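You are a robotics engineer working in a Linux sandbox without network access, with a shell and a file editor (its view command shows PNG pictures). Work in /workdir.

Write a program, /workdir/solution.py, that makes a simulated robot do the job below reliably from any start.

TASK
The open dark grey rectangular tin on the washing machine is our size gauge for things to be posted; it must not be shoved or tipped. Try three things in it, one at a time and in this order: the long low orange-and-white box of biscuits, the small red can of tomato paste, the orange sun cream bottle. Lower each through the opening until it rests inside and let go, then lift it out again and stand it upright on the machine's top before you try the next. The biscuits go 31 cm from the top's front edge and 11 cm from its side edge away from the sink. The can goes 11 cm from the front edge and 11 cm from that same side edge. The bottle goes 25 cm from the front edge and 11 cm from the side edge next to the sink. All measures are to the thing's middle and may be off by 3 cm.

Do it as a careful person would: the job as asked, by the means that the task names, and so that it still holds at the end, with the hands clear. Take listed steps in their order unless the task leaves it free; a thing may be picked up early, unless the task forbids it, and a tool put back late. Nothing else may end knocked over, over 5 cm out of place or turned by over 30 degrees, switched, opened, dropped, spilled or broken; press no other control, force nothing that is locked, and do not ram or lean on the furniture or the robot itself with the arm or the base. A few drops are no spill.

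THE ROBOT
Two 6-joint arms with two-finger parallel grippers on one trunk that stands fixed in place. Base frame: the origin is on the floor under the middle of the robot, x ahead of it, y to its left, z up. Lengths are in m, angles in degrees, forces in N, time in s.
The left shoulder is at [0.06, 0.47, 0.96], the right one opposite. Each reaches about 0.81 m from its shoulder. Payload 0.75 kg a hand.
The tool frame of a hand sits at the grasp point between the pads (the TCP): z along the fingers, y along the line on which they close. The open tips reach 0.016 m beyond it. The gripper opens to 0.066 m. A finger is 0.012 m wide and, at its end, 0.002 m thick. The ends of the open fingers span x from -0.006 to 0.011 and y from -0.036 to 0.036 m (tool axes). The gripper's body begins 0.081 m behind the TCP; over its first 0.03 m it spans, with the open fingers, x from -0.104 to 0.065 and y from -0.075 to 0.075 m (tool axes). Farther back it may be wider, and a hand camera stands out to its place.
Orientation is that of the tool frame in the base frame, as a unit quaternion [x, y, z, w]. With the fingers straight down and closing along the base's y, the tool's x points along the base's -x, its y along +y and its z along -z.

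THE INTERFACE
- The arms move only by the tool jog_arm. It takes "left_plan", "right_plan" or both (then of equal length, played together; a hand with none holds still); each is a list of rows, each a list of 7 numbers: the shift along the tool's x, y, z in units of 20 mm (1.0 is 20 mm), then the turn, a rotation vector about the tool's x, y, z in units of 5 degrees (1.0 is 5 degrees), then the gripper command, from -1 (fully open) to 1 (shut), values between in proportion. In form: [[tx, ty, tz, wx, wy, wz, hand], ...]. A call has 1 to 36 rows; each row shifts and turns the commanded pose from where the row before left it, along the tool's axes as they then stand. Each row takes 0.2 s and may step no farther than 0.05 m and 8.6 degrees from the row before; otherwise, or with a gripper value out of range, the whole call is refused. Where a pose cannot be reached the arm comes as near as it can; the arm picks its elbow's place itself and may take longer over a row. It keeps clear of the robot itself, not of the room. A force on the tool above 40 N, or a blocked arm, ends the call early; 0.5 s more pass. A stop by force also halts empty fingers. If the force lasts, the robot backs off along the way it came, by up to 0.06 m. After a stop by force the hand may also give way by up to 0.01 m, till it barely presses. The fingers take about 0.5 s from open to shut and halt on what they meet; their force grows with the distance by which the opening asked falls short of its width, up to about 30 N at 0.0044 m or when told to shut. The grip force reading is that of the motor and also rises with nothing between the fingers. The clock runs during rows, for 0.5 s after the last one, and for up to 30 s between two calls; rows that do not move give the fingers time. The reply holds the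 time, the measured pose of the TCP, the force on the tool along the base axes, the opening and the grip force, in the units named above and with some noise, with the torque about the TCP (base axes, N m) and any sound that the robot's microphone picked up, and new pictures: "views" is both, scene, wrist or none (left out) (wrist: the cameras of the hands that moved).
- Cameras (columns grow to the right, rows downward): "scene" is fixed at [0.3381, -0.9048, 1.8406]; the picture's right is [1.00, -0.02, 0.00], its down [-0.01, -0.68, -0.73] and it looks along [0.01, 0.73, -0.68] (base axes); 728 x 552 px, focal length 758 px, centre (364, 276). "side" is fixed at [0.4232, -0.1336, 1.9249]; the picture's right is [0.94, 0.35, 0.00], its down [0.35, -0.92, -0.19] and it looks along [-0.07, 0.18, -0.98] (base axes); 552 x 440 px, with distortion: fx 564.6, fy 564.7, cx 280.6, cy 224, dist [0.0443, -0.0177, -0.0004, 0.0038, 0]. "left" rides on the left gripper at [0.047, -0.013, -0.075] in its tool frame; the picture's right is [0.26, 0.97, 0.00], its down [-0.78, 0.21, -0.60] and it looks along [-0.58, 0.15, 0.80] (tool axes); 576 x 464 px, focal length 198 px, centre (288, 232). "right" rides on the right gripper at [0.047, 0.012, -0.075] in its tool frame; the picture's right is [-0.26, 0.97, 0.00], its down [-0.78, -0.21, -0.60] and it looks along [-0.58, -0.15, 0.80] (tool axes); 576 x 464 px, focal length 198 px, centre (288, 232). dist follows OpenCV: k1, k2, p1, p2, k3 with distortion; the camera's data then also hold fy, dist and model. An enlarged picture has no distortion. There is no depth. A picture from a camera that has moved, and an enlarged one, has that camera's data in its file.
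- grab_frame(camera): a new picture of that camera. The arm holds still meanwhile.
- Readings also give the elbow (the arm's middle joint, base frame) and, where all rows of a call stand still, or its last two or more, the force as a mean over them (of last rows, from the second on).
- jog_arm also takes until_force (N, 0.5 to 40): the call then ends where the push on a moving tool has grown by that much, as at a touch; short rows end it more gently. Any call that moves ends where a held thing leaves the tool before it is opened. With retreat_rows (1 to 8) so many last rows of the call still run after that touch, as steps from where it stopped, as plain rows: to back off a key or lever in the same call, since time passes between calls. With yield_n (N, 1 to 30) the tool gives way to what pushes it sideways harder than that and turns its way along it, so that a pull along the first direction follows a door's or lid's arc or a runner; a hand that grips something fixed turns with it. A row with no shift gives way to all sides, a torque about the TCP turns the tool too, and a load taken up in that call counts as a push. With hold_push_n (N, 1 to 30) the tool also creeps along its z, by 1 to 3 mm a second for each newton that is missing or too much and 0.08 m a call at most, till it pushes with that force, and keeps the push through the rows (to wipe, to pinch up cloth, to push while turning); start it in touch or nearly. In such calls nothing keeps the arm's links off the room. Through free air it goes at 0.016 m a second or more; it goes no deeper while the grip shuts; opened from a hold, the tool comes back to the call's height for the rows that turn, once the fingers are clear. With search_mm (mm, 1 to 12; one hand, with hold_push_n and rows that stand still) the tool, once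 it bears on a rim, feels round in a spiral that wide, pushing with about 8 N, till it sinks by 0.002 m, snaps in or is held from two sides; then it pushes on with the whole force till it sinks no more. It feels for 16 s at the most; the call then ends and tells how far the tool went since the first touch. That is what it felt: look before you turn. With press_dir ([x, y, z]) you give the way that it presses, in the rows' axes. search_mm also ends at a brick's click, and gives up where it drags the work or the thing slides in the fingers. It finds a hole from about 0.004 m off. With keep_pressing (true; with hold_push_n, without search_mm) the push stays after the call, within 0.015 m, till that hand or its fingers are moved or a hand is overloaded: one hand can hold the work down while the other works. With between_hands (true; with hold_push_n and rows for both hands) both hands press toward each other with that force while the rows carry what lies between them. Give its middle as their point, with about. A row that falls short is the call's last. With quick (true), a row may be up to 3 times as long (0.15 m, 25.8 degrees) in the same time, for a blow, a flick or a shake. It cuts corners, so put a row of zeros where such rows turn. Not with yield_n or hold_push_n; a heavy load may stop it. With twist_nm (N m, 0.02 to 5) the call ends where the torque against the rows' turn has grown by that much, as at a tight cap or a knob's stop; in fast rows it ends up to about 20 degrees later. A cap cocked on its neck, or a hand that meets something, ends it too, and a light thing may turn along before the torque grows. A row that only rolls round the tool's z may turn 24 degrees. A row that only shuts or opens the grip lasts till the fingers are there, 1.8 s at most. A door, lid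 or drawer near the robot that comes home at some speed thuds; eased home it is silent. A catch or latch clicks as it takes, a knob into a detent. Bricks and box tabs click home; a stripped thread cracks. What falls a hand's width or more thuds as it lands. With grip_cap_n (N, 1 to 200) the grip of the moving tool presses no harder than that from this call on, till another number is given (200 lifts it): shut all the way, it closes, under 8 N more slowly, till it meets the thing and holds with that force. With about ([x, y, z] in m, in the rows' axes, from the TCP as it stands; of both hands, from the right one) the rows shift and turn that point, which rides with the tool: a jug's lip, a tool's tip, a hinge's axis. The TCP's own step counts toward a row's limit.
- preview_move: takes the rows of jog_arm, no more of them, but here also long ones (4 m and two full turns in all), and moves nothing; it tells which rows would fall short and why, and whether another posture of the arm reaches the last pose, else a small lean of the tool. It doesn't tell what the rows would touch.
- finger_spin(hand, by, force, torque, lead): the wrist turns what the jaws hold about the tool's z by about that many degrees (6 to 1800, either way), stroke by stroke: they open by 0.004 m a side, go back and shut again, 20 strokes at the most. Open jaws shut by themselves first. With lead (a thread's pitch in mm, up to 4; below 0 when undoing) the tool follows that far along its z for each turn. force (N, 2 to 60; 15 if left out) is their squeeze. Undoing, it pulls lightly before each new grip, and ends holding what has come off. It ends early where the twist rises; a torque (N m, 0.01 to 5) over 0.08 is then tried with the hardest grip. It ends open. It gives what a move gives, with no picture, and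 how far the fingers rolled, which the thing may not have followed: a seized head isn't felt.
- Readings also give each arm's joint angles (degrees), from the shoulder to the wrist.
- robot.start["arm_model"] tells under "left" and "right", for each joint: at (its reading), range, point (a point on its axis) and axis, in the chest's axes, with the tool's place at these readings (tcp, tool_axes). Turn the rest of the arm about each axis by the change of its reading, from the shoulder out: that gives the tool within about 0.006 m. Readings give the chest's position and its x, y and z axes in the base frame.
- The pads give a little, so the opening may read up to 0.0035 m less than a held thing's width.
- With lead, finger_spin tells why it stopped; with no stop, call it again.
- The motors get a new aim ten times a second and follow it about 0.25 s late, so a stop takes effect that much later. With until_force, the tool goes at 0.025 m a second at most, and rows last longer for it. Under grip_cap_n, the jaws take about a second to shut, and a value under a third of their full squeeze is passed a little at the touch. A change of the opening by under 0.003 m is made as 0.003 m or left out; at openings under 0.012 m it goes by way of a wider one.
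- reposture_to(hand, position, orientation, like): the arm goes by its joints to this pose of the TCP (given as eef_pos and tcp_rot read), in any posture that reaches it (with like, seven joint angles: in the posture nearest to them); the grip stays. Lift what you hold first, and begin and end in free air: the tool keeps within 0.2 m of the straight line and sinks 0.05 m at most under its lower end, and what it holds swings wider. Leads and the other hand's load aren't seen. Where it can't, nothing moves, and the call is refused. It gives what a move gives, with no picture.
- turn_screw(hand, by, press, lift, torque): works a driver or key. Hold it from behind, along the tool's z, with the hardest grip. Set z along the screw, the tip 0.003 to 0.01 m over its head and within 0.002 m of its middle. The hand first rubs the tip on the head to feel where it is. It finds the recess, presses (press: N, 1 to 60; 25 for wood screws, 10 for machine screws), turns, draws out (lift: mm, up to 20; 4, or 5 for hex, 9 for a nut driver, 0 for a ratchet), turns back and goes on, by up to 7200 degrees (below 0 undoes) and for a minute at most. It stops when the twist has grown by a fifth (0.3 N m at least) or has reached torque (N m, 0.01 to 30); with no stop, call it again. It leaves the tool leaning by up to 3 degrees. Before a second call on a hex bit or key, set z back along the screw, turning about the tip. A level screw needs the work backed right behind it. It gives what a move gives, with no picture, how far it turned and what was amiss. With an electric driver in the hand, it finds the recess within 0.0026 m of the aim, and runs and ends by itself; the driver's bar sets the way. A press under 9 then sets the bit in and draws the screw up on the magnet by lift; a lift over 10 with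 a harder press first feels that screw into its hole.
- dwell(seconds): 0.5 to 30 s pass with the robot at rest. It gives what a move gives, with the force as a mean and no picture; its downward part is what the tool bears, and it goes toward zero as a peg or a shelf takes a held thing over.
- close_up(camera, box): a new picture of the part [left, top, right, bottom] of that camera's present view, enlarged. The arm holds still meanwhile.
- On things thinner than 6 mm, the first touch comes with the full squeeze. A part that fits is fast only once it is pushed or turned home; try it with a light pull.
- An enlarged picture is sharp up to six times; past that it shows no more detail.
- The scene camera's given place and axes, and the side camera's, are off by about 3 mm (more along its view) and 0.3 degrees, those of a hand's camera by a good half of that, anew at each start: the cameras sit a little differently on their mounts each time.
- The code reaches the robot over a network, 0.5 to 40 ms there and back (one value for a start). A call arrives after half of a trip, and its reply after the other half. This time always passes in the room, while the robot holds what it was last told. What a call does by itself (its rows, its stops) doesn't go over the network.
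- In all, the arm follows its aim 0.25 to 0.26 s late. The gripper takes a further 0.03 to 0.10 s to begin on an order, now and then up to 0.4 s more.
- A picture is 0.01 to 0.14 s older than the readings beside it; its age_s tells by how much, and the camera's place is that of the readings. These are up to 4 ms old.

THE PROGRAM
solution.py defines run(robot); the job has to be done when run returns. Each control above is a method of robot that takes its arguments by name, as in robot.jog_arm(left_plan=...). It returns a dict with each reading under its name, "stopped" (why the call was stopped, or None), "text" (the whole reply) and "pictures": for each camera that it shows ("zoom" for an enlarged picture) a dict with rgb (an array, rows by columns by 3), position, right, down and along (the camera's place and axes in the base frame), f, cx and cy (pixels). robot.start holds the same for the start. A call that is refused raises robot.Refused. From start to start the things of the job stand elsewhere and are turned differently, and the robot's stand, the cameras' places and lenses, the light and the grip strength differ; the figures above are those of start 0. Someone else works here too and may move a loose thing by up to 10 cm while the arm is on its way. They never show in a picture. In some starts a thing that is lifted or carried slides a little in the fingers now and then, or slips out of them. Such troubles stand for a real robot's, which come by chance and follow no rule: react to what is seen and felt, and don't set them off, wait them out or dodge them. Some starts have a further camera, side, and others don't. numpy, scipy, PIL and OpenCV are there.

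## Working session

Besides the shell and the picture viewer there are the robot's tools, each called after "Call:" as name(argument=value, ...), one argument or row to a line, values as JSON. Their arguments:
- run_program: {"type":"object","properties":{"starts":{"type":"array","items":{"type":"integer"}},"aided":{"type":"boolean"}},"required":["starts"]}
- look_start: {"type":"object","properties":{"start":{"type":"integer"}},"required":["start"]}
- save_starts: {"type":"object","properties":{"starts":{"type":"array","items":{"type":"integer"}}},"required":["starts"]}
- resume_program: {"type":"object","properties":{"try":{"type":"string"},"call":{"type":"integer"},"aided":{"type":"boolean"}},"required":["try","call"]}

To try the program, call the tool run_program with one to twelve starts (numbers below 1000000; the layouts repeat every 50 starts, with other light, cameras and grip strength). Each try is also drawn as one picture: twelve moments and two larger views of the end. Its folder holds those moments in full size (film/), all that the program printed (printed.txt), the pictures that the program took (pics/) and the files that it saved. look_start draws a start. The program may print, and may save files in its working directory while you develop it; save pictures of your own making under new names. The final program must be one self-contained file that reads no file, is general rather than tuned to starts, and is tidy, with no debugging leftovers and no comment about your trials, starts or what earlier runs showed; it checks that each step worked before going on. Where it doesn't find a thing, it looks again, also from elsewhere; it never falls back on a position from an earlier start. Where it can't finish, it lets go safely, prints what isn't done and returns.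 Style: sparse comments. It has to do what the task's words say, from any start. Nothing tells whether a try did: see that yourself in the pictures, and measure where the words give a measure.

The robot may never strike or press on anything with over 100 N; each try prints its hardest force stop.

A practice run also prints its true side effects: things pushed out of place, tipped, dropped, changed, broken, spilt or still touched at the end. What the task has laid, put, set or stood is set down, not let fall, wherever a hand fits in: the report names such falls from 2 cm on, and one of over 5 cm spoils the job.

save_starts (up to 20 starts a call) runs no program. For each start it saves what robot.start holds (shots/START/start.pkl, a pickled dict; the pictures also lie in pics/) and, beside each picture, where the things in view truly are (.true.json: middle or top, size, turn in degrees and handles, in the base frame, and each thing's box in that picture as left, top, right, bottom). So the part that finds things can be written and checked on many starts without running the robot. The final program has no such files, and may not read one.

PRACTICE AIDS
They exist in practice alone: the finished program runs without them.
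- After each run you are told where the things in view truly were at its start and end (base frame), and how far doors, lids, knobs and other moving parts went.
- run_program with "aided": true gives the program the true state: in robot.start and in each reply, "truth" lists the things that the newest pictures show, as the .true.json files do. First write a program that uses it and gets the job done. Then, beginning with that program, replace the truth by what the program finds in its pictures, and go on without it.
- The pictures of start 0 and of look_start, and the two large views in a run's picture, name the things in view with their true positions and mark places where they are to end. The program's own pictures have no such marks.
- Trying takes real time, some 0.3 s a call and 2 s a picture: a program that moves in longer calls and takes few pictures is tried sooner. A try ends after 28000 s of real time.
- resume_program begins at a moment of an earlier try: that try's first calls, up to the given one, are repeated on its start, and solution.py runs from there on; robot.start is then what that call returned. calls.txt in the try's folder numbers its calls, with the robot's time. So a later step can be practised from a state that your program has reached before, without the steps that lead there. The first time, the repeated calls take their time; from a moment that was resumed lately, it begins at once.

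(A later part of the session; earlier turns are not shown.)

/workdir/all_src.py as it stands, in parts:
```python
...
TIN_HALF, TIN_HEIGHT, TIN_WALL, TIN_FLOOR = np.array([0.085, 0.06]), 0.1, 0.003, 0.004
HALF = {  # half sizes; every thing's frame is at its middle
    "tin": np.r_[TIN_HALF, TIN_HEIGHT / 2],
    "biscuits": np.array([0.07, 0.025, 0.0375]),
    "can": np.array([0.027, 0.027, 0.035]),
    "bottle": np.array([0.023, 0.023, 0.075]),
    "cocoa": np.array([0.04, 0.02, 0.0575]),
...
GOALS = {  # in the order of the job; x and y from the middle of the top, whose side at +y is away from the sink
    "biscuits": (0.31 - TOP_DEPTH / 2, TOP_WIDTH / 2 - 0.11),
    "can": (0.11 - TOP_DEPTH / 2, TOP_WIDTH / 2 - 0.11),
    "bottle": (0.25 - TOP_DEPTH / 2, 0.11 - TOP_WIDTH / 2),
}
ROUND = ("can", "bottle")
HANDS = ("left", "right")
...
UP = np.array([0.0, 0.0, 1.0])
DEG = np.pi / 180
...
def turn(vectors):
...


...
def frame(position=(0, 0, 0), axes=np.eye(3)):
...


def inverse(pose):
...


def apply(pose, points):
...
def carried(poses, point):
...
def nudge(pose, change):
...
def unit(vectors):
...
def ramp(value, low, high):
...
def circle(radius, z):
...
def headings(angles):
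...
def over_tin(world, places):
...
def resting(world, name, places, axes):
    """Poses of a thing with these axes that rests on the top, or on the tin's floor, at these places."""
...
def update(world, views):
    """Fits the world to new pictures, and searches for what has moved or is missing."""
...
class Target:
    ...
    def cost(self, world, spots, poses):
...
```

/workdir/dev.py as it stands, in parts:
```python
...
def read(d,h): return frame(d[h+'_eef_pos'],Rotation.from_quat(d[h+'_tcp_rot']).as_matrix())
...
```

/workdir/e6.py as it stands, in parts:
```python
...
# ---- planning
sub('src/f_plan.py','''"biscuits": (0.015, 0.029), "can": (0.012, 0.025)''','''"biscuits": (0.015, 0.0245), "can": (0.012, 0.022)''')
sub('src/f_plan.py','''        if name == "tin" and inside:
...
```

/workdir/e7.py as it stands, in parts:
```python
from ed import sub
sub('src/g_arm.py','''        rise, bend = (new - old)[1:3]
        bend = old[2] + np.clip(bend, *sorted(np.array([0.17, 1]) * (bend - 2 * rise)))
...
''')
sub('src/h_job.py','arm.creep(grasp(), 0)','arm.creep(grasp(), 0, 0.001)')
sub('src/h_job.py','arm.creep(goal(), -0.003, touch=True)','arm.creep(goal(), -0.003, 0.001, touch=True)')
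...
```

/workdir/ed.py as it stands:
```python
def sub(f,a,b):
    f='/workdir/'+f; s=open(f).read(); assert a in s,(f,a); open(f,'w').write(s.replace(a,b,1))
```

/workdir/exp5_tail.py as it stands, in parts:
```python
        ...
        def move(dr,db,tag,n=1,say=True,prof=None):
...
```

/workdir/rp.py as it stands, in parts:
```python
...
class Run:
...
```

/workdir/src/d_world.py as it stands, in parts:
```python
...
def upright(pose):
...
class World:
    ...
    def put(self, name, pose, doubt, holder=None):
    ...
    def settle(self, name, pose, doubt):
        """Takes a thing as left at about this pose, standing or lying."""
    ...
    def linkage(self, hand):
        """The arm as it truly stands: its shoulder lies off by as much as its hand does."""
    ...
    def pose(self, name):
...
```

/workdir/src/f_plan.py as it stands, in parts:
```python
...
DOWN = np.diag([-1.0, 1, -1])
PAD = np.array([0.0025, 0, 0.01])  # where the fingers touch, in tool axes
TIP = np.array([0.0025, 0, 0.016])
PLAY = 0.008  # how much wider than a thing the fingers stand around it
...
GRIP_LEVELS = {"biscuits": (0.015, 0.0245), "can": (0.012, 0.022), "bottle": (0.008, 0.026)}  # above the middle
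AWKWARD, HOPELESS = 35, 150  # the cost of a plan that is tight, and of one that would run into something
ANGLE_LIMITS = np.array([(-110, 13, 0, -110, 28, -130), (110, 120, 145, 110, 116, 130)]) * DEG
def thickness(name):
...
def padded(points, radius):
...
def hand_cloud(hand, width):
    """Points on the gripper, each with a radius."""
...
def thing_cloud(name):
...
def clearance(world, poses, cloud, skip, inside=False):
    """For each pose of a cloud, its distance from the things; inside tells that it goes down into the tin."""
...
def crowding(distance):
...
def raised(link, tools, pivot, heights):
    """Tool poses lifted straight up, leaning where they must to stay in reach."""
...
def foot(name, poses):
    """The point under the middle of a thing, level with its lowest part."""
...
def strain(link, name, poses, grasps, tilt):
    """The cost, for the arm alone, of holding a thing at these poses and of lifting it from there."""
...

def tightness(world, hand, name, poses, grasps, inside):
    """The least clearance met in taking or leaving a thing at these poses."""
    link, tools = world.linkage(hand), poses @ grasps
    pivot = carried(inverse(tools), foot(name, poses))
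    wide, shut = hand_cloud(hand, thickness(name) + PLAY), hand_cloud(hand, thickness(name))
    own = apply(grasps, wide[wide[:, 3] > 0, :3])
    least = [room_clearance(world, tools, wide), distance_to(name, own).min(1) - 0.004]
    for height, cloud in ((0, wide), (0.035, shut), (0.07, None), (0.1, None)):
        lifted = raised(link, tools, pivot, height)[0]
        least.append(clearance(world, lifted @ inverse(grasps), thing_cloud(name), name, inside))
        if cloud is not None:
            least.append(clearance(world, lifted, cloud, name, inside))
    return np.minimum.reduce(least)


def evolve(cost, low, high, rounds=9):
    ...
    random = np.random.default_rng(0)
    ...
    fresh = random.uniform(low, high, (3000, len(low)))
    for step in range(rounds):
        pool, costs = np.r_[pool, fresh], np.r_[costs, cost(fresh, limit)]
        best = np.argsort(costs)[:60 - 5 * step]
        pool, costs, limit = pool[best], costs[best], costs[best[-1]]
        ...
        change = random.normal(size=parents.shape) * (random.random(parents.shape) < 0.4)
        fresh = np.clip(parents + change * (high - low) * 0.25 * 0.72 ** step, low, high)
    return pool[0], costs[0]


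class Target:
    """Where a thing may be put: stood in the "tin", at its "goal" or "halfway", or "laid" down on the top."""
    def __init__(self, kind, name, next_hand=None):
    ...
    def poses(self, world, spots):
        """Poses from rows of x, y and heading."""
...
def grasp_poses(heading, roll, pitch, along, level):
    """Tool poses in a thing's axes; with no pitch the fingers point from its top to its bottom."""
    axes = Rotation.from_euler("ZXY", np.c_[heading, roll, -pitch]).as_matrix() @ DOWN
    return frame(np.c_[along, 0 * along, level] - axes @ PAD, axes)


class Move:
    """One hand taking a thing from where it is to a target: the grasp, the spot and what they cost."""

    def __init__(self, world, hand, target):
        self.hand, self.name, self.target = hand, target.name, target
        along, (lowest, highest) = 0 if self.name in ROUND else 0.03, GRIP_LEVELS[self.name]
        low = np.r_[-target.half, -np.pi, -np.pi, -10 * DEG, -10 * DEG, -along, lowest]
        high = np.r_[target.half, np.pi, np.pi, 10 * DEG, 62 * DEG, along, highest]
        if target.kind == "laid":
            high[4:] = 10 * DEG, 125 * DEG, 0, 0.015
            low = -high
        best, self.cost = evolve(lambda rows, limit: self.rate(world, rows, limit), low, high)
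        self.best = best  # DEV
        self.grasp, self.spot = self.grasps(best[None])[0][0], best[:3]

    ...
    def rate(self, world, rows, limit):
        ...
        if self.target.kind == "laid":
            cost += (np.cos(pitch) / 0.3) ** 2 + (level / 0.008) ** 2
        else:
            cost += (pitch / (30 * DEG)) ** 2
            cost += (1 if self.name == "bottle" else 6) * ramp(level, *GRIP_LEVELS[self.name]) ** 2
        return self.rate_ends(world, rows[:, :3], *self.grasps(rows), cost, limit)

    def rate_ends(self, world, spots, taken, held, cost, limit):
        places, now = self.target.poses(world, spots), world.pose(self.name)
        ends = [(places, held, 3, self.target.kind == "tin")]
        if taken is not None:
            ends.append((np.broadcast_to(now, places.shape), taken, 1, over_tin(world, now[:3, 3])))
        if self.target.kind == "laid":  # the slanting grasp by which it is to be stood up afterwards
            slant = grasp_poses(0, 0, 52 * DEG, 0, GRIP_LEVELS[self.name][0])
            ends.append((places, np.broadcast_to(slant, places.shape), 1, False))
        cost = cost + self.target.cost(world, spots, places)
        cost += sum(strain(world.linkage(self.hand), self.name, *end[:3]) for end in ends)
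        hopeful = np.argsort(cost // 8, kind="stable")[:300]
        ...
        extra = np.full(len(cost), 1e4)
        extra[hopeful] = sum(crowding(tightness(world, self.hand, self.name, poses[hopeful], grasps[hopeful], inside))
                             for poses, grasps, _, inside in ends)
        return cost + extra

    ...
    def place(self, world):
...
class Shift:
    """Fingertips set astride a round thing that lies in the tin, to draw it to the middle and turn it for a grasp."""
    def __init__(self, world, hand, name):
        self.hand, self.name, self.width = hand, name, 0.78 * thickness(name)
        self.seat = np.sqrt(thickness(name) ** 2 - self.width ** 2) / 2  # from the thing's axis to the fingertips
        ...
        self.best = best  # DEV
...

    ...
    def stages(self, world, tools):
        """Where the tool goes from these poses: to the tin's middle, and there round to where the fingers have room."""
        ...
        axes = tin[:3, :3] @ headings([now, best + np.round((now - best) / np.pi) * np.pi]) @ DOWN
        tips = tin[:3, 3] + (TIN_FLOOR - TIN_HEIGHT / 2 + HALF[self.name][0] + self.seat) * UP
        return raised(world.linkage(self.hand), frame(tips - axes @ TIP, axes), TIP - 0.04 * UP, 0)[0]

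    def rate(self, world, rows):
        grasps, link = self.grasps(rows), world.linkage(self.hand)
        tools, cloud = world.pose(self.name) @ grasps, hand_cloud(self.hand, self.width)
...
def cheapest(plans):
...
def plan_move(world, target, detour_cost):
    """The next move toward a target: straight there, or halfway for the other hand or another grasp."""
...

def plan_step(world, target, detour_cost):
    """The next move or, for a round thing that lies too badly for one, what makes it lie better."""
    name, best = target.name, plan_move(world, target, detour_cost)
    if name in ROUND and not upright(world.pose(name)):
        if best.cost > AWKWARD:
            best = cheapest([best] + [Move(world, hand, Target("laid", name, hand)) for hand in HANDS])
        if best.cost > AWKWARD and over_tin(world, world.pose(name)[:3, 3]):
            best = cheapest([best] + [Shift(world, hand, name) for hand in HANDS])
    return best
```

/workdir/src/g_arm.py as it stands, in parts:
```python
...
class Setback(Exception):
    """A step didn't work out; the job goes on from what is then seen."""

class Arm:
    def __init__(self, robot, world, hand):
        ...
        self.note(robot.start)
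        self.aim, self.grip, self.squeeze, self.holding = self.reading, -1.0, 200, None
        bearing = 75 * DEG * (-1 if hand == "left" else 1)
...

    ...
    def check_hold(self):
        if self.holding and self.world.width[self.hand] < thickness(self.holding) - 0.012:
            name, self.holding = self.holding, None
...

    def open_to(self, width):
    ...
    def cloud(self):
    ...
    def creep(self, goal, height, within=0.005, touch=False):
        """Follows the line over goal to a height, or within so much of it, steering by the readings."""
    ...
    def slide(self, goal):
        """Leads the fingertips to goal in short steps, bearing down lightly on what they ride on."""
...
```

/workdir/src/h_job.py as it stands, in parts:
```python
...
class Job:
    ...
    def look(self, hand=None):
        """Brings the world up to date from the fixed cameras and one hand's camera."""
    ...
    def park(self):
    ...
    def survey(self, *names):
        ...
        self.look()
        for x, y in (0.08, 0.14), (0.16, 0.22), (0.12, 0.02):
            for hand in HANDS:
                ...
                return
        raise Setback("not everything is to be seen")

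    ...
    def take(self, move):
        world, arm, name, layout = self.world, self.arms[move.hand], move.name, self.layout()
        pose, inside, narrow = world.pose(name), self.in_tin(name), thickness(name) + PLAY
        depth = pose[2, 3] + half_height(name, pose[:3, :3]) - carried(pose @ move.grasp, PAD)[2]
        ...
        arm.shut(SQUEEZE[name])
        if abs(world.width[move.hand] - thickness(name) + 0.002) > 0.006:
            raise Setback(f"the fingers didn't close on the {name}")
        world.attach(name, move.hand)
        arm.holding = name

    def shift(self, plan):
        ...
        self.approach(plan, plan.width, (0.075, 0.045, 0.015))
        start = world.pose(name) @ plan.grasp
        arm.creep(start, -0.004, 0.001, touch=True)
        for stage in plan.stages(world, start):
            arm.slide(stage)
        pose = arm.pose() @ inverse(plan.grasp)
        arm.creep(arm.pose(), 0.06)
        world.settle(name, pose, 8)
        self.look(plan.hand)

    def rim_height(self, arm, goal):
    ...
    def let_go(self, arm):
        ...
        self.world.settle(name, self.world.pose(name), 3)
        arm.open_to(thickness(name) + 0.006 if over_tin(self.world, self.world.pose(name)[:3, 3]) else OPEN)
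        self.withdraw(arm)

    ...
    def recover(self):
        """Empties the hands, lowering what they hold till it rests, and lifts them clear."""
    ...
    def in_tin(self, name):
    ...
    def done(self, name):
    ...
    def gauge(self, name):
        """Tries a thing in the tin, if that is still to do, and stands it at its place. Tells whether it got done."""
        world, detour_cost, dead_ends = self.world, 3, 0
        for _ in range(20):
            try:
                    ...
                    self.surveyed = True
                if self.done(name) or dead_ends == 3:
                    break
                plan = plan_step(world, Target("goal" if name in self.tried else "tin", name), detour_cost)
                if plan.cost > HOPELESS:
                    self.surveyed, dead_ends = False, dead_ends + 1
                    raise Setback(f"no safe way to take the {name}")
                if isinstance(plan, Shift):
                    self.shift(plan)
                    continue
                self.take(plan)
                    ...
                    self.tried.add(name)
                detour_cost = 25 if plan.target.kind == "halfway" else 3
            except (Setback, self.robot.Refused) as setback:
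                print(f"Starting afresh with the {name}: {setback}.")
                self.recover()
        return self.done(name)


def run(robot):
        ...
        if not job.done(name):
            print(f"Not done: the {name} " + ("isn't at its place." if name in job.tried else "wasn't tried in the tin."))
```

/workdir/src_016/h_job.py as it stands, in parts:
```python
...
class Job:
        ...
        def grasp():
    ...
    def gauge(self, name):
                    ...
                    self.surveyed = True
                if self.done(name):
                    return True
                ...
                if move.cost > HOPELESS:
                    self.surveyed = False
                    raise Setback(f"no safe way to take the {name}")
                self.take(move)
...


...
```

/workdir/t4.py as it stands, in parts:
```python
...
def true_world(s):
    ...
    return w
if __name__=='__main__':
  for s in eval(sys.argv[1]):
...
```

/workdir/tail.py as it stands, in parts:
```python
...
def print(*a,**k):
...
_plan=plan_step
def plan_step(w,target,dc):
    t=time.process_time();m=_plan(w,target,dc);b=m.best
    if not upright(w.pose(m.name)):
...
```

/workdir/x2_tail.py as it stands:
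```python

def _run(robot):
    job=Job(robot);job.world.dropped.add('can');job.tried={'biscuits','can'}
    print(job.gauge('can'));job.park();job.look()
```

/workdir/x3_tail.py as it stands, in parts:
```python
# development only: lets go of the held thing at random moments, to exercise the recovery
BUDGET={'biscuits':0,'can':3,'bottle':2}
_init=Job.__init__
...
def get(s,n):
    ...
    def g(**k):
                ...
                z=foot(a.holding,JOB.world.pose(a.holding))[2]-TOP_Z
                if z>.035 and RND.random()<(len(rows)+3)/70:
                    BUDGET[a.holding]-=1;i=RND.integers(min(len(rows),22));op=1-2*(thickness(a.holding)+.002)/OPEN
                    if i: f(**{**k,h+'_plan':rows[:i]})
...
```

```bash
cd /workdir; cp -r src src_021; cat > e1.py <<'EOF'
from ed import sub
f='src/f_plan.py'
sub(f,'''    axes = Rotation.from_euler("ZXY", np.c_[heading, roll, -pitch]).as_matrix() @ DOWN
    return frame(np.c_[along, 0 * along, level] - axes @ PAD, axes)''','''    axes = Rotation.from_euler("ZXY", np.c_[heading, roll, -pitch]).as_matrix() @ DOWN
    return frame(np.c_[along * np.cos(heading), along * np.sin(heading), level] - axes @ PAD, axes)''')
sub(f,'''            high[4:] = 10 * DEG, 125 * DEG, 0, 0.015''','''            high[4:] = 10 * DEG, 125 * DEG, 0.008, 0.02''')
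sub(f,'''(np.cos(pitch) / 0.3) ** 2 + (level / 0.008) ** 2''','''(np.cos(pitch) / 0.3) ** 2 + (level / 0.008) ** 2 + (along / 0.004) ** 2''')
EOF
python3 e1.py; cat > t17.py <<'EOF'
from t4 import *
def lying(w,name,x,y,h):
    tin=w.pose('tin'); return resting(w,name,carried(tin,np.array([x,y,0])),tin[:3,:3]@headings(h)@turn([0,np.pi/2,0]))
def world(s,name):
    w=true_world(s)
    for n in GOALS:
        if n==name: break
        w.put(n,Target('goal',n).poses(w,np.zeros(3)),np.ones(6)*1e-3)
    return w
def report(w,m):
    P=w.pose(m.name);t=P@m.grasp;b=m.best
    c=tightness(w,m.hand,m.name,P[None],m.grasp[None],True)[0]*1e3
    le=raised(w.links[m.hand],t,carried(inverse(t),foot(m.name,P)),np.array([0,.125]))[1]/DEG
    return '%s %s cost %5.1f roll %3.0f pitch %4.0f along %2.0f level %3.0f tilt %2.0f clear %4.1f lean %.0f/%.0f'%(m.target.kind,m.hand[0],m.cost,*b[4:6]/DEG,*b[6:8]*1e3,np.arccos(-t[2,2])/DEG,c,*le)
if __name__=='__main__':
  for s in eval(sys.argv[1]):
    w=world(s,'can');tin=w.pose('tin')
    print(s,[ (round(float(np.linalg.norm((tin[:3,3]-w.links[h].shoulder)[:2])),3), np.round(unit((tin[:3,3]-w.links[h].shoulder)*(1,1,0))@tin[:3,:2],2)) for h in HANDS])
    for x,y,h in eval(sys.argv[2]):
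        w.put('can',lying(w,'can',x/1e3,y/1e3,h*DEG),np.ones(6)*1e-3)
        print('  ',x,y,h,' | '.join(report(w,Move(w,hand,Target('laid','can',hand))) for hand in HANDS),flush=True)
EOF
export OMP_NUM_THREADS=1 OPENBLAS_NUM_THREADS=1; time python3 t17.py [30] "[(0,0,90),(-22,15,90),(-12,15,90),(-12,0,90),(-22,15,110),(-22,15,70),(22,15,90),(-35,15,90)]"
```

```text
30 [(0.625, array([-0.87,  0.5 ])), (0.654, array([-0.43, -0.9 ]))]
   0 0 90 laid l cost  28.6 roll   5 pitch  -95 along  8 level -14 tilt  8 clear  2.6 lean 0/8 | laid r cost 165.6 roll  10 pitch  -78 along  8 level  17 tilt 16 clear -7.1 lean 0/7
   -22 15 90 laid l cost  41.8 roll   4 pitch  101 along -0 level  15 tilt 20 clear -0.7 lean 1/7 | laid r cost 323.5 roll -10 pitch  -81 along  6 level  17 tilt 15 clear -10.1 lean 1/7
   -12 15 90 laid l cost  54.0 roll  10 pitch -104 along  8 level  -8 tilt 16 clear -1.1 lean 1/8 | laid r cost 148.2 roll  -2 pitch  -81 along  8 level  13 tilt 15 clear -6.7 lean 0/7
   -12 0 90 laid l cost  24.7 roll  -5 pitch -104 along  8 level  -0 tilt 16 clear  2.9 lean 0/7 | laid r cost 326.2 roll  -7 pitch  -75 along  8 level  20 tilt 16 clear -10.1 lean 0/7
   -22 15 110 laid l cost  34.0 roll   4 pitch  108 along -3 level  12 tilt 21 clear  0.3 lean 0/7 | laid r cost 674.4 roll   3 pitch  -89 along  5 level -12 tilt 25 clear -13.0 lean 2/8
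   -22 15 70 laid l cost  31.4 roll   1 pitch  -96 along  1 level   5 tilt 17 clear  0.5 lean 1/8 | laid r cost 576.7 roll  -5 pitch  -74 along  8 level   4 tilt 17 clear -12.5 lean 1/8
   22 15 90 laid l cost  25.1 roll  -0 pitch -104 along  7 level  -9 tilt 14 clear  2.4 lean 0/7 | laid r cost 129.7 roll  -8 pitch  -77 along  7 level   2 tilt 13 clear -5.9 lean 0/7
   -35 15 90 laid l cost  12.7 roll  -0 pitch  -96 along  5 level  -7 tilt 20 clear  6.7 lean 0/7 | laid r cost 529.0 roll  -2 pitch  -77 along  8 level  10 tilt 15 clear -12.1 lean 2/9
real	0m13.249s
user	0m11.990s
sys	0m1.172s
```

```bash
cd /workdir; cat > t18.py <<'EOF'
import t17,dev,t4
from t17 import *
def mk(N,keep,kids,R,dec,hope):
  def evolve(cost, low, high, rounds=9):
    random = np.random.default_rng(0)
    pool, costs, limit = np.zeros((0, len(low))), np.zeros(0), 60
    fresh = random.uniform(low, high, (N, len(low)))
    for step in range(R):
        pool, costs = np.r_[pool, fresh], np.r_[costs, cost(fresh, limit)]
        best = np.argsort(costs)[:int(keep*(1-0.7*step/R))]
        pool, costs, limit = pool[best], costs[best], costs[best[-1]]
        parents = pool[random.integers(len(pool), size=kids)]
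        change = random.normal(size=parents.shape) * (random.random(parents.shape) < 0.4)
        de=(pool[random.integers(len(pool), size=kids)]-pool[random.integers(len(pool), size=kids)])*hope
        fresh = np.clip(parents + change * (high - low) * 0.25 * dec ** step+de*(random.random((kids,1))<.5), low, high)
    return pool[0], costs[0]
  return evolve
w=world(30,'can')
for par in ((3000,60,600,9,.72,0),(3000,60,600,20,.85,0),(3000,60,400,20,.8,.5),(3000,60,300,40,.9,0)):
    dev.evolve=mk(*par); t=time.time(); out=[]
    for x,y,h in [(0,0,90),(-22,15,90),(-12,15,90),(-12,0,90),(-22,15,110),(-22,15,70),(22,15,90),(-35,15,90),(-38,20,0),(38,20,0),(0,10,30)]:
        w.put('can',lying(w,'can',x/1e3,y/1e3,h*DEG),np.ones(6)*1e-3); out.append(Move(w,'left',Target('laid','can','left')).cost)
    print(par,np.round(out,0),'%.1f'%((time.time()-t)/len(out)),flush=True)
EOF
export OMP_NUM_THREADS=1 OPENBLAS_NUM_THREADS=1; time python3 t18.py
```

```text
(3000, 60, 600, 9, 0.72, 0) [ 31.  36.  45.  26.  32.  29.  26.  13. 853. 124.  74.] 0.8
(3000, 60, 600, 20, 0.85, 0) [ 24.  27.  28.  22.  32.  29.  24.  12. 366. 102.  64.] 1.8
(3000, 60, 400, 20, 0.8, 0.5) [ 30.  18.  28.  23.  31.  29.  25.  13. 196. 100.  53.] 1.7
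(3000, 60, 300, 40, 0.9, 0) [ 24.  18.  28.  24.  31.  29.  25.  12. 196. 102.  58.] 3.2
real	1m22.317s
user	1m13.787s
sys	0m8.506s
```

```bash
cd /workdir; cat > e2.py <<'EOF'
from ed import sub
f='src/f_plan.py'
sub(f,'''AWKWARD, HOPELESS''','''CAP_WIDTH, CAP_LEVELS = 0.03, (0.06, 0.067)  # of the bottle
AWKWARD, HOPELESS''')
sub(f,'''def tightness(world, hand, name, poses, grasps, inside):
    """The least clearance met in taking or leaving a thing at these poses."""
    link, tools = world.linkage(hand), poses @ grasps
    pivot = carried(inverse(tools), foot(name, poses))
    wide, shut = hand_cloud(hand, thickness(name) + PLAY), hand_cloud(hand, thickness(name))
''','''def tightness(world, hand, name, width, poses, grasps, inside, touching):
    """The least clearance met in taking or leaving a thing at these poses, where it may be touching something."""
    link, tools = world.linkage(hand), poses @ grasps
    pivot = carried(inverse(tools), foot(name, poses))
    wide, shut = hand_cloud(hand, width + PLAY), hand_cloud(hand, width)
    allowance = touching * np.maximum(0.006 - clearance(world, poses[:1], thing_cloud(name), name, inside), 0)
''')
sub(f,'''thing_cloud(name), name, inside))
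        if cloud''','''thing_cloud(name), name, inside) + allowance)
        if cloud''')
sub(f,'''    for step in range(rounds):
        pool, costs = np.r_[pool, fresh], np.r_[costs, cost(fresh, limit)]
        best = np.argsort(costs)[:60 - 5 * step]''','''    for share in np.arange(rounds) / rounds:
        pool, costs = np.r_[pool, fresh], np.r_[costs, cost(fresh, limit)]
        best = np.argsort(costs)[:round(60 - 45 * share)]''')
sub(f,'0.25 * 0.72 ** step','0.25 * 0.05 ** share')
sub(f,'''    def __init__(self, world, hand, target):
        self.hand, self.name, self.target = hand, target.name, target
        along, (lowest, highest) = 0 if self.name in ROUND else 0.03, GRIP_LEVELS[self.name]
        low = np.r_[-target.half, -np.pi, -np.pi, -10 * DEG, -10 * DEG, -along, lowest]
        high = np.r_[target.half, np.pi, np.pi, 10 * DEG, 62 * DEG, along, highest]
        if target.kind == "laid":
            high[4:] = 10 * DEG, 125 * DEG, 0.008, 0.02
            low = -high
        best, self.cost = evolve(lambda rows, limit: self.rate(world, rows, limit), low, high)
''','''    def __init__(self, world, hand, target, by_cap=False):
        self.hand, self.name, self.target = hand, target.name, target
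        self.width, self.levels = (CAP_WIDTH, CAP_LEVELS) if by_cap else (thickness(self.name), GRIP_LEVELS[self.name])
        along, laid = 0 if self.name in ROUND else 0.03, target.kind == "laid"
        low = np.r_[-target.half, -np.pi, -np.pi, -10 * DEG, -10 * DEG, -along, self.levels[0]]
        high = np.r_[target.half, np.pi, np.pi, 10 * DEG, 62 * DEG, along, self.levels[1]]
        if laid:
            low[5:], high[5:7] = (-140 * DEG, -0.008, 0.013 - HALF[self.name][2]), (140 * DEG, 0.008)
        best, self.cost = evolve(lambda rows, limit: self.rate(world, rows, limit), low, high, 30 if laid else 9)
''')
sub(f,'(level / 0.008) ** 2 + (along','(4 * level / HALF[self.name][2]) ** 2 + (along')
sub(f,'ramp(level, *GRIP_LEVELS[self.name])','ramp(level, *self.levels)')
sub(f,'''        ends = [(places, held, 3, self.target.kind == "tin")]''','''        ends = [(3, places, held, self.target.kind == "tin", False)]''')
sub(f,'''(np.broadcast_to(now, places.shape), taken, 1, over_tin(world, now[:3, 3])))''','''(1, np.broadcast_to(now, places.shape), taken, over_tin(world, now[:3, 3]), not upright(now)))''')
sub(f,'''(places, np.broadcast_to(slant, places.shape), 1, False))''','''(1, places, np.broadcast_to(slant, places.shape), False, False))''')
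sub(f,'''sum(strain(world.linkage(self.hand), self.name, *end[:3]) for end in ends)''','''sum(strain(world.linkage(self.hand), self.name, poses, grasps, tilt) for tilt, poses, grasps, *_ in ends)''')
sub(f,'''        extra[hopeful] = sum(crowding(tightness(world, self.hand, self.name, poses[hopeful], grasps[hopeful], inside))
                             for poses, grasps, _, inside in ends)''','''        extra[hopeful] = sum(
            crowding(tightness(world, self.hand, self.name, self.width, poses[hopeful], grasps[hopeful], *rest))
            for _, poses, grasps, *rest in ends)''')
sub(f,'''allowance = touching * np.maximum(0.006 - clearance(world, poses[:1], thing_cloud(name), name, inside), 0)''','''allowance = touching and np.maximum(0.006 - clearance(world, poses, thing_cloud(name), name, inside), 0)''')
sub(f,'0.78 * thickness','0.84 * thickness')
sub(f,'''        tips = tin[:3, 3] + (TIN_FLOOR - TIN_HEIGHT / 2 + HALF[self.name][0] + self.seat) * UP
        return''','''        tips = tin[:3, 3] + (TIN_FLOOR - TIN_HEIGHT / 2 + HALF[self.name][0] + self.seat) * UP
        thing = world.pose(self.name)
        aside = ((carried(tools, TIP) - thing[:3, 3]) @ thing[:3, 2]) * (tools[..., :3, 0] @ thing[:3, 2])
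        tips = tips + np.multiply.outer((0, 1), aside)[..., None] * axes[..., 0]
        return''')
sub(f,'''def plan_step(world, target, detour_cost):''','''def plan_step(world, target, detour_cost, bearable):''')
sub(f,'''    name, best = target.name, plan_move(world, target, detour_cost)
    if name in ROUND and not upright(world.pose(name)):
        if best.cost > AWKWARD:
            best = cheapest([best] + [Move(world, hand, Target("laid", name, hand)) for hand in HANDS])
        if best.cost > AWKWARD and over_tin(world, world.pose(name)[:3, 3]):
            best = cheapest([best] + [Shift(world, hand, name) for hand in HANDS])
''','''    name, pose, best = target.name, world.pose(target.name), plan_move(world, target, detour_cost)
    if name in ROUND and not upright(pose):
        if best.cost > AWKWARD and name == "bottle" and pose[2, 2] > 0.3:
            best = cheapest([best] + [Move(world, hand, Target("halfway", name, hand), True) for hand in HANDS])
        if best.cost > AWKWARD:
            best = cheapest([best] + [Move(world, hand, Target("laid", name, hand)) for hand in HANDS])
        if bearable < min(best.cost, HOPELESS) and abs(pose[2, 2]) < 0.1 and over_tin(world, pose[:3, 3]):
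            best = cheapest([best] + [Shift(world, hand, name) for hand in HANDS])
''')
f='src/g_arm.py'
sub(f,'''        self.aim, self.grip, self.squeeze, self.holding = self.reading, -1.0, 200, None''','''        self.aim, self.grip, self.squeeze, self.holding, self.girth = self.reading, -1.0, 200, None, 0''')
sub(f,'< thickness(self.holding) - 0.012','< self.girth - 0.012')
f='src/h_job.py'
sub(f,'self.in_tin(name), thickness(name) + PLAY','self.in_tin(name), move.width + PLAY')
sub(f,'- thickness(name) + 0.002','- move.width + 0.002')
sub(f,'''        arm.holding = name
''','''        arm.holding, arm.girth = name, move.width
''')
sub(f,'arm.open_to(thickness(name) + 0.006','arm.open_to(arm.girth + 0.006')
sub(f,'''        start = world.pose(name) @ plan.grasp
        arm.creep(start, -0.004, 0.001, touch=True)
        for stage in plan.stages(world, start):
            arm.slide(stage)
        pose = arm.pose() @ inverse(plan.grasp)
        arm.creep(arm.pose(), 0.06)
        world.settle(name, pose, 8)
        self.look(plan.hand)
''','''        arm.creep(world.pose(name) @ plan.grasp, -0.004, 0.001, touch=True)
        for stage in range(2):
            astride = inverse(arm.pose()) @ world.pose(name)
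            arm.slide(plan.stages(world, arm.pose())[stage])
            world.settle(name, arm.pose() @ astride, 8)
            if stage:
                arm.creep(arm.pose(), 0.06)
            self.look(plan.hand)
            if not self.in_tin(name):
                raise Setback(f"the {name} isn't where it was led")
''')
sub(f,'''        raise Setback("not everything is to be seen")''','''        raise DeadEnd("not everything is to be seen")''')
sub(f,'''        world, detour_cost, dead_ends = self.world, 3, 0
        for _ in range(20):''','''        world, detour_cost, bearable, dead_ends = self.world, 3, AWKWARD, 0
        for _ in range(20):
            if dead_ends == 3:
                break''')
sub(f,'if self.done(name) or dead_ends == 3:','if self.done(name):')
sub(f,'name), detour_cost)','name), detour_cost, bearable)')
sub(f,'''                    self.surveyed, dead_ends = False, dead_ends + 1
                    raise Setback(f"no safe''','''                    self.surveyed = False
                    raise DeadEnd(f"no safe''')
sub(f,'''                    self.shift(plan)
''','''                    bearable += AWKWARD
                    self.shift(plan)
''')
sub(f,'''                detour_cost = 25 if plan.target.kind == "halfway" else 3
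''','''                detour_cost, bearable = 25 if plan.target.kind == "halfway" else 3, AWKWARD
''')
sub(f,'''                self.recover()
        return self.done''','''                dead_ends += isinstance(setback, DeadEnd)
                self.recover()
        return self.done''')
sub('src/g_arm.py','''class Arm:''','''class DeadEnd(Setback):
    """What is seen leaves no way to go on."""


class Arm:''')
sub('tail.py','''def plan_step(w,target,dc):
    t=time.process_time();m=_plan(w,target,dc)''','''def plan_step(w,target,*dc):
    t=time.process_time();m=_plan(w,target,*dc)''')
sub('t17.py','m.name,P[None],m.grasp[None],True)','m.name,m.width,P[None],m.grasp[None],bool(over_tin(w,P[:3,3])),True)')
EOF
python3 e2.py; cat > t19.py <<'EOF'
from t17 import *
def leaning(w,rnd,flip):
    tin=w.pose('tin');cloud=padded(np.concatenate([circle(r,z) for z in np.linspace(-.075,.075,31) for r in [.023 if z<.04 else .015]]),0)
    while 1:
        h=rnd.uniform(0,2*np.pi);p=rnd.uniform(-1,1,2)*(.06,.035);tips=np.arange(18,80)*DEG
        ax=tin[:3,:3]@headings(h)@turn(tips[:,None]*[0,1,0])@(turn([0,np.pi,0]) if flip else np.eye(3))
        pts=apply(frame(axes=ax),cloud[:,:3]);low=pts[np.arange(len(tips)),pts[...,2].argmin(1)]
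        P=frame(carried(tin,np.r_[p,-.046])-low,ax);c=clearance(w,P,cloud,'bottle',True)
        k=np.argmax(c<0)
        if c[0]>0 and k>6 and tips[k]<62*DEG: return P[k-1]
rnd=np.random.default_rng(int(sys.argv[3]))
for s in eval(sys.argv[1]):
    kind=sys.argv[2];name='can' if kind in('can','top') else 'bottle';w=world(s,name)
    if kind=='lean': P=leaning(w,rnd,False)
    elif kind=='flip': P=leaning(w,rnd,True)
    else:
        while 1:
            P=lying(w,name,*(rnd.uniform(-1,1,2)*(.055,.035)),rnd.uniform(0,6.3))
            if clearance(w,P[None],thing_cloud(name),name,True)[0]>0: break
    w.put(name,P,np.ones(6)*1e-3);L=inverse(w.pose('tin'))@P;out='%2d %.2f '%(s,min(np.linalg.norm((w.pose('tin')[:3,3]-w.links[h].shoulder)[:2]) for h in HANDS))+str(np.round(L[:3,3]*1e3))+str(np.round(L[:3,2],1));t=time.time()
    b=AWKWARD
    for it in range(6):
        m=plan_step(w,Target('goal',name),3,b)
        if isinstance(m,Shift):
            b+=AWKWARD;T=w.pose(name)@m.grasp;w.settle(name,nudge(m.stages(w,T)[1]@inverse(m.grasp),np.r_[rnd.normal(size=2)*.005,0,0,0,rnd.normal()*.15]),3);out+=' shift %.0f'%m.cost
        else: out+=' | '+report(w,m)+' w%.0f'%(m.width*1e3);break
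    print(out,'%.0fs'%(time.time()-t),flush=True)
EOF
export OMP_NUM_THREADS=1 OPENBLAS_NUM_THREADS=1; (python3 t19.py "range(0,16)" can 0 > o1.txt 2>&1 &  python3 t19.py "range(0,20)" lean 0 > o2.txt 2>&1; wait); cat o1.txt o2.txt
```

```text
 0 0.49 [ 15. -16. -19.][1.  0.3 0. ] shift 12 | laid l cost   6.3 roll  -1 pitch   87 along -4 level   1 tilt  3 clear 10.7 lean 0/0 w54 23s
 1 0.56 [ 12.  16. -19.][-1.  -0.3  0. ] shift 12 | laid l cost   6.6 roll   0 pitch  -93 along  4 level   1 tilt  3 clear 11.1 lean 0/3 w54 22s
 2 0.63 [-22.  -5. -19.][1.  0.2 0. ] shift 13 | laid r cost  41.6 roll  -3 pitch  -66 along  8 level -19 tilt 25 clear  0.1 lean 0/7 w54 20s
 3 0.55 [ 13.  -8. -19.][ 1. -0.  0.] shift 6 | laid l cost   7.1 roll   0 pitch  -93 along  4 level  -0 tilt  3 clear 10.9 lean 0/0 w54 21s
 4 0.50 [ 21.  -8. -19.][0.7 0.8 0. ] | laid l cost  24.6 roll   6 pitch  -95 along  6 level  11 tilt  9 clear  2.5 lean 0/0 w54 9s
 5 0.58 [ 24.   2. -19.][-0.4  0.9  0. ] | laid l cost  12.5 roll  -3 pitch  -94 along  4 level  10 tilt 11 clear  6.8 lean 0/5 w54 10s
 6 0.62 [-16.   5. -19.][-0.4  0.9  0. ] shift 8 | laid l cost  34.1 roll  -2 pitch  -98 along -5 level   4 tilt 16 clear -0.1 lean 0/7 w54 20s
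 7 0.59 [ 33. -19. -19.][0.9 0.3 0. ] shift 16 | laid l cost  11.6 roll  -0 pitch  -89 along  6 level  10 tilt  1 clear  8.5 lean 0/8 w54 20s
 8 0.61 [  9. -14. -19.][-0.5 -0.9  0. ] | laid l cost  18.9 roll   9 pitch -100 along  4 level  -1 tilt 10 clear  6.0 lean 0/7 w54 9s
 9 0.46 [ -8.   8. -19.][ 1. -0.  0.] shift 5 | laid l cost   7.0 roll  -0 pitch   87 along -4 level   2 tilt  3 clear 11.4 lean 0/0 w54 19s
10 0.49 [ -0.   2. -19.][ 0.2 -1.   0. ] | laid l cost   7.0 roll   0 pitch  -92 along  4 level   0 tilt  2 clear 10.4 lean 0/0 w54 10s
11 0.62 [ -9.  16. -19.][-0.2 -1.   0. ] | laid l cost  16.2 roll  -4 pitch   92 along -6 level   2 tilt  6 clear  4.8 lean 0/8 w54 9s
12 0.64 [ 35.  -1. -19.][0.1 1.  0. ] shift 17 | laid l cost  36.6 roll  -3 pitch   75 along -8 level  19 tilt 16 clear  0.8 lean 0/7 w54 17s
13 0.62 [  4.  -4. -19.][ 0.9 -0.4  0. ] shift 16 | laid l cost  46.1 roll   8 pitch  -95 along  8 level  -6 tilt 12 clear -1.0 lean 0/7 w54 17s
14 0.55 [ 28.   1. -19.][ 0.9 -0.4  0. ] shift 11 | laid l cost   6.7 roll  -0 pitch  -93 along  4 level   1 tilt  3 clear 10.9 lean 0/1 w54 23s
15 0.63 [-17.  -5. -19.][ 1.  -0.2  0. ] shift 16 | laid l cost  47.5 roll -10 pitch -105 along  8 level   9 tilt 17 clear  1.3 lean 0/7 w54 20s
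 0 0.49 [48. 30. 32.][0.4 0.  0.9] | goal l cost  17.9 roll   7 pitch   44 along  0 level  26 tilt 24 clear  4.7 lean 0/0 w46 5s
 1 0.56 [ -2. -21.  23.][-0.6 -0.4  0.7] | halfway l cost  17.0 roll   5 pitch  -10 along  0 level  23 tilt 35 clear  3.0 lean 0/0 w46 5s
 2 0.63 [52. 20. 30.][0.2 0.5 0.9] | halfway l cost  28.0 roll  -4 pitch  -10 along  0 level  26 tilt 20 clear  0.5 lean 0/0 w46 5s
 3 0.55 [34. 24. 30.][0.4 0.4 0.9] | goal r cost  13.0 roll   1 pitch   50 along  0 level  13 tilt 22 clear  6.2 lean 0/8 w46 4s
 4 0.50 [44.  8. 29.][ 0.5 -0.1  0.8] | goal l cost  12.8 roll  -1 pitch   45 along  0 level  12 tilt 23 clear  6.0 lean 0/0 w46 5s
 5 0.58 [  1. -23.  32.][-0.1 -0.4  0.9] | goal r cost   8.7 roll   0 pitch   19 along  0 level  23 tilt 43 clear  6.8 lean 0/0 w46 1s
 6 0.62 [-14.  16.  23.][-0.4  0.6  0.7] | goal r cost  23.7 roll  -6 pitch   -5 along  0 level  22 tilt 38 clear  2.0 lean 0/6 w46 5s
 7 0.59 [-43. -23.  27.][-0.5 -0.3  0.8] | goal l cost  22.5 roll  -3 pitch   62 along  0 level   9 tilt 25 clear  2.7 lean 0/2 w46 4s
 8 0.61 [ -2. -17.  21.][ 0.6 -0.5  0.7] | halfway l cost  10.7 roll   1 pitch   35 along  0 level  21 tilt 22 clear  6.0 lean 0/1 w46 5s
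 9 0.46 [49. 26. 32.][0.4 0.2 0.9] | goal l cost  22.8 roll  -0 pitch   62 along  0 level   9 tilt 38 clear  2.2 lean 0/0 w46 4s
10 0.49 [-52.  13.  30.][-0.3  0.4  0.9] | goal l cost  16.2 roll   0 pitch   59 along  0 level  26 tilt 32 clear  4.4 lean 0/0 w46 4s
11 0.62 [-44.   1.  29.][-0.5 -0.3  0.8] | goal r cost  10.2 roll  -0 pitch    7 along  0 level  26 tilt 41 clear  6.0 lean 0/0 w46 1s
12 0.64 [56.  1. 32.][0.1 0.4 0.9] | goal r cost  13.8 roll  -3 pitch   49 along  0 level  26 tilt 42 clear  6.1 lean 0/7 w46 5s
13 0.62 [32.  6. 22.][ 0.7 -0.2  0.7] | halfway r cost  22.2 roll   2 pitch   60 along  0 level  66 tilt 35 clear  2.8 lean 1/8 w30 6s
14 0.55 [-34.  21.  23.][-0.7  0.   0.7] | goal l cost  14.6 roll  -0 pitch   60 along  0 level  26 tilt 24 clear  5.9 lean 0/4 w46 4s
15 0.63 [ 8. 26. 29.][-0.5  0.3  0.8] | goal r cost  11.0 roll  -1 pitch   32 along  0 level  24 tilt 37 clear  6.2 lean 0/7 w46 4s
16 0.45 [ 54. -25.  32.][ 0.1 -0.4  0.9] | goal l cost  20.5 roll   8 pitch   32 along  0 level  26 tilt 13 clear  3.9 lean 0/0 w46 4s
17 0.63 [45. 12. 30.][0.5 0.1 0.9] | halfway l cost   9.3 roll   0 pitch    5 along  0 level  25 tilt 35 clear  6.0 lean 0/0 w46 5s
18 0.65 [-45. -25.  30.][-0.5 -0.2  0.9] | halfway l cost  25.2 roll   4 pitch  -10 along  0 level  26 tilt 19 clear  1.3 lean 0/0 w46 5s
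19 0.67 [ 6. 20. 31.][-0.1  0.5  0.9] | goal r cost  12.6 roll  -5 pitch   18 along  0 level  26 tilt 46 clear  6.0 lean 0/6 w46 4s
```

```bash
cd /workdir; export OMP_NUM_THREADS=1 OPENBLAS_NUM_THREADS=1; (python3 t19.py "range(0,12)" flat 0 > o1.txt 2>&1 &  python3 t19.py "range(0,14)" flip 0 > o2.txt 2>&1; wait); cat o1.txt o2.txt; cat > t20.py <<'EOF'
from rp import *
from t17 import report
R=Run('021_start26');k=[i for i,l in enumerate(R.L) if l['call']==1341][0];w,V=R.look(k);update(w,V)
m=plan_step(w,Target('tin','bottle'),3,35);print(report(w,m),m.width)
for h in HANDS: print(report(w,Move(w,h,Target('halfway','bottle',h))),report(w,Move(w,h,Target('halfway','bottle',h),True)))
EOF
python3 t20.py
```

```text
 0 0.49 [ -7.  32. -23.][-1. -0.  0.] shift 40 | laid l cost  51.5 roll  -5 pitch   76 along -8 level  26 tilt 14 clear  0.5 lean 0/0 w46 22s
 1 0.56 [  4.  -4. -23.][ 0.9 -0.4  0. ] shift 11 | laid l cost  64.4 roll  -8 pitch   82 along -8 level  -1 tilt 10 clear -1.2 lean 0/8 w46 21s
 2 0.63 [  4.  22. -23.][ 1. -0.  0.] shift 28 | laid l cost  64.0 roll   2 pitch  -68 along  8 level  -4 tilt 22 clear -2.2 lean 0/7 w46 21s
 3 0.55 [  2.  -5. -23.][1.  0.3 0. ] shift 8 shift 5 | laid l cost  53.2 roll   2 pitch   90 along -8 level  20 tilt  6 clear  2.6 lean 0/7 w46 34s
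 4 0.50 [  3.  24. -23.][-1.   0.1  0. ] shift 16 | laid l cost  29.5 roll   6 pitch  -95 along  2 level   7 tilt  5 clear  2.1 lean 0/0 w46 19s
 5 0.58 [ -7.  19. -23.][-1. -0.  0.] shift 11 shift 7 | laid l cost  77.3 roll   3 pitch  -90 along  1 level -10 tilt  1 clear  1.7 lean 1/9 w46 30s
 6 0.62 [ -4.  23. -23.][-1.  -0.2  0. ] shift 28 | laid l cost  33.7 roll  -2 pitch   94 along -8 level -42 tilt  4 clear  2.4 lean 0/6 w46 19s
 7 0.59 [ -5.   9. -23.][1. 0. 0.] | laid l cost  33.6 roll   2 pitch   92 along -7 level -45 tilt  6 clear  1.8 lean 0/5 w46 8s
 8 0.61 [ -4. -10. -23.][-1.  -0.2  0. ] shift 9 shift 8 | laid l cost  92.0 roll   5 pitch   90 along -8 level -50 tilt  7 clear  0.8 lean 0/7 w46 28s
 9 0.46 [ -6. -16. -23.][ 1. -0.  0.] shift 6 | laid l cost  68.9 roll   7 pitch  -95 along  6 level -19 tilt  6 clear  2.1 lean 0/0 w46 17s
10 0.49 [ -0.  22. -23.][-1.  0.  0.] shift 13 | laid l cost  39.2 roll  -4 pitch   78 along -6 level  24 tilt 12 clear  1.2 lean 0/1 w46 17s
11 0.62 [ -3. -16. -23.][1.  0.2 0. ] shift 14 shift 13 | laid l cost  30.6 roll   7 pitch  -98 along  7 level -34 tilt  8 clear  2.3 lean 0/7 w46 30s
 0 0.49 [  1. -18.  22.][ 0.5  0.4 -0.8] | laid r cost  19.1 roll  -0 pitch -102 along  3 level -19 tilt 41 clear  6.0 lean 0/0 w46 10s
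 1 0.56 [-34. -12.  22.][-0.4  0.5 -0.8] | laid l cost  23.5 roll  -1 pitch -103 along  2 level -58 tilt 39 clear  6.0 lean 0/4 w46 11s
 2 0.63 [53. 21. 28.][-0.2 -0.4 -0.9] | laid r cost  27.9 roll   0 pitch -134 along  1 level -54 tilt 41 clear  6.0 lean 0/0 w46 11s
 3 0.55 [35. 25. 28.][-0.3 -0.3 -0.9] | laid l cost  59.7 roll  -2 pitch  -83 along  2 level -43 tilt 71 clear  6.0 lean 0/0 w46 12s
 4 0.50 [44.  8. 27.][-0.5  0.1 -0.9] | laid l cost  28.5 roll  -0 pitch  140 along -0 level -53 tilt 12 clear  6.0 lean 0/0 w46 10s
 5 0.58 [20. 33. 26.][ 0.5 -0.  -0.8] | laid r cost  59.0 roll   1 pitch -105 along  2 level -48 tilt 52 clear  6.8 lean 1/7 w46 11s
 6 0.62 [-13.  14.  22.][ 0.4 -0.5 -0.8] | laid l cost  20.1 roll  -0 pitch -105 along  2 level -48 tilt 37 clear  6.0 lean 0/7 w46 10s
 7 0.59 [-43. -23.  25.][ 0.5  0.3 -0.8] | laid l cost  18.9 roll   0 pitch  -99 along  1 level -49 tilt 48 clear  6.0 lean 0/2 w46 10s
 8 0.61 [ -4. -15.  21.][-0.5  0.4 -0.8] | laid l cost  91.4 roll   1 pitch -124 along  2 level -26 tilt 38 clear  6.6 lean 0/0 w46 11s
 9 0.46 [-53.  14.  28.][ 0.2 -0.4 -0.9] | laid l cost  40.5 roll   6 pitch  -90 along  6 level -48 tilt 64 clear  6.0 lean 0/0 w46 11s
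10 0.49 [-50. -19.  29.][ 0.3 -0.2 -0.9] | laid r cost  27.2 roll   2 pitch  -94 along  2 level -54 tilt 74 clear  6.1 lean 0/4 w46 11s
11 0.62 [-46.   0.  26.][ 0.4  0.2 -0.9] | laid l cost  15.5 roll  -0 pitch -111 along  4 level -18 tilt 40 clear  6.0 lean 0/7 w46 11s
12 0.64 [30.  6. 21.][-0.6  0.2 -0.8] | laid r cost  11.0 roll  -0 pitch -100 along  2 level -32 tilt 40 clear 11.3 lean 0/7 w46 10s
13 0.62 [-31.  21.  22.][ 0.6 -0.  -0.8] | laid l cost  31.4 roll   7 pitch -103 along  6 level -62 tilt 56 clear  4.8 lean 0/6 w46 9s
halfway l cost  33.3 roll   2 pitch   62 along  0 level  11 tilt 21 clear -0.0 lean 0/0 0.046
halfway l cost  33.3 roll   2 pitch   62 along  0 level  11 tilt 21 clear -0.0 lean 0/0 halfway l cost  13.2 roll   0 pitch   60 along  0 level  61 tilt 19 clear  6.8 lean 0/8
halfway r cost 126.9 roll  10 pitch   62 along  0 level  17 tilt 30 clear -6.1 lean 0/7 halfway r cost  10.4 roll   0 pitch   31 along  0 level  67 tilt 25 clear  6.5 lean 0/8
```

```bash
cd /workdir; cat > e3.py <<'EOF'
from ed import sub
f='src/f_plan.py'
sub(f,'''        if best.cost > AWKWARD and name == "bottle" and pose[2, 2] > 0.3:''','''        if best.cost > AWKWARD / 1.5 and name == "bottle" and pose[2, 2] > 0.3:''')
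f='src/h_job.py'
sub(f,'(0.16, 0.22), (0.12, 0.02):','(0.18, 0.24), (0.03, 0.06):')
sub(f,'''            print(f"Not done: the {name} " + ("isn't at its place." if name in job.tried else "wasn't tried in the tin."))''','''            print(f"Not done: standing the {name} at its place." if name in job.tried
                  else f"Not done: trying the {name} in the tin and standing it at its place.")''')
EOF
python3 e3.py
python3 - <<'EOF'
s=open('/workdir/x3_tail.py').read()
s=s.replace("if z>.035 and RND.random()<(len(rows)+3)/70:","if .06<z<.135 and JOB.in_tin(a.holding) and len(rows)<5 and RND.random()<.3:").replace("i=RND.integers(min(len(rows),22))","i=0").replace("'can':3,'bottle':2","'can':2,'bottle':2")
s+='''
def _run(robot):
    job=Job(robot);print([job.gauge(n) for n in ('can','bottle')]);job.park();job.look()
'''
open('/workdir/x4_tail.py','w').write(s)
EOF
./mk.sh; cat x4_tail.py >> solution.py
```

```text
ok
```

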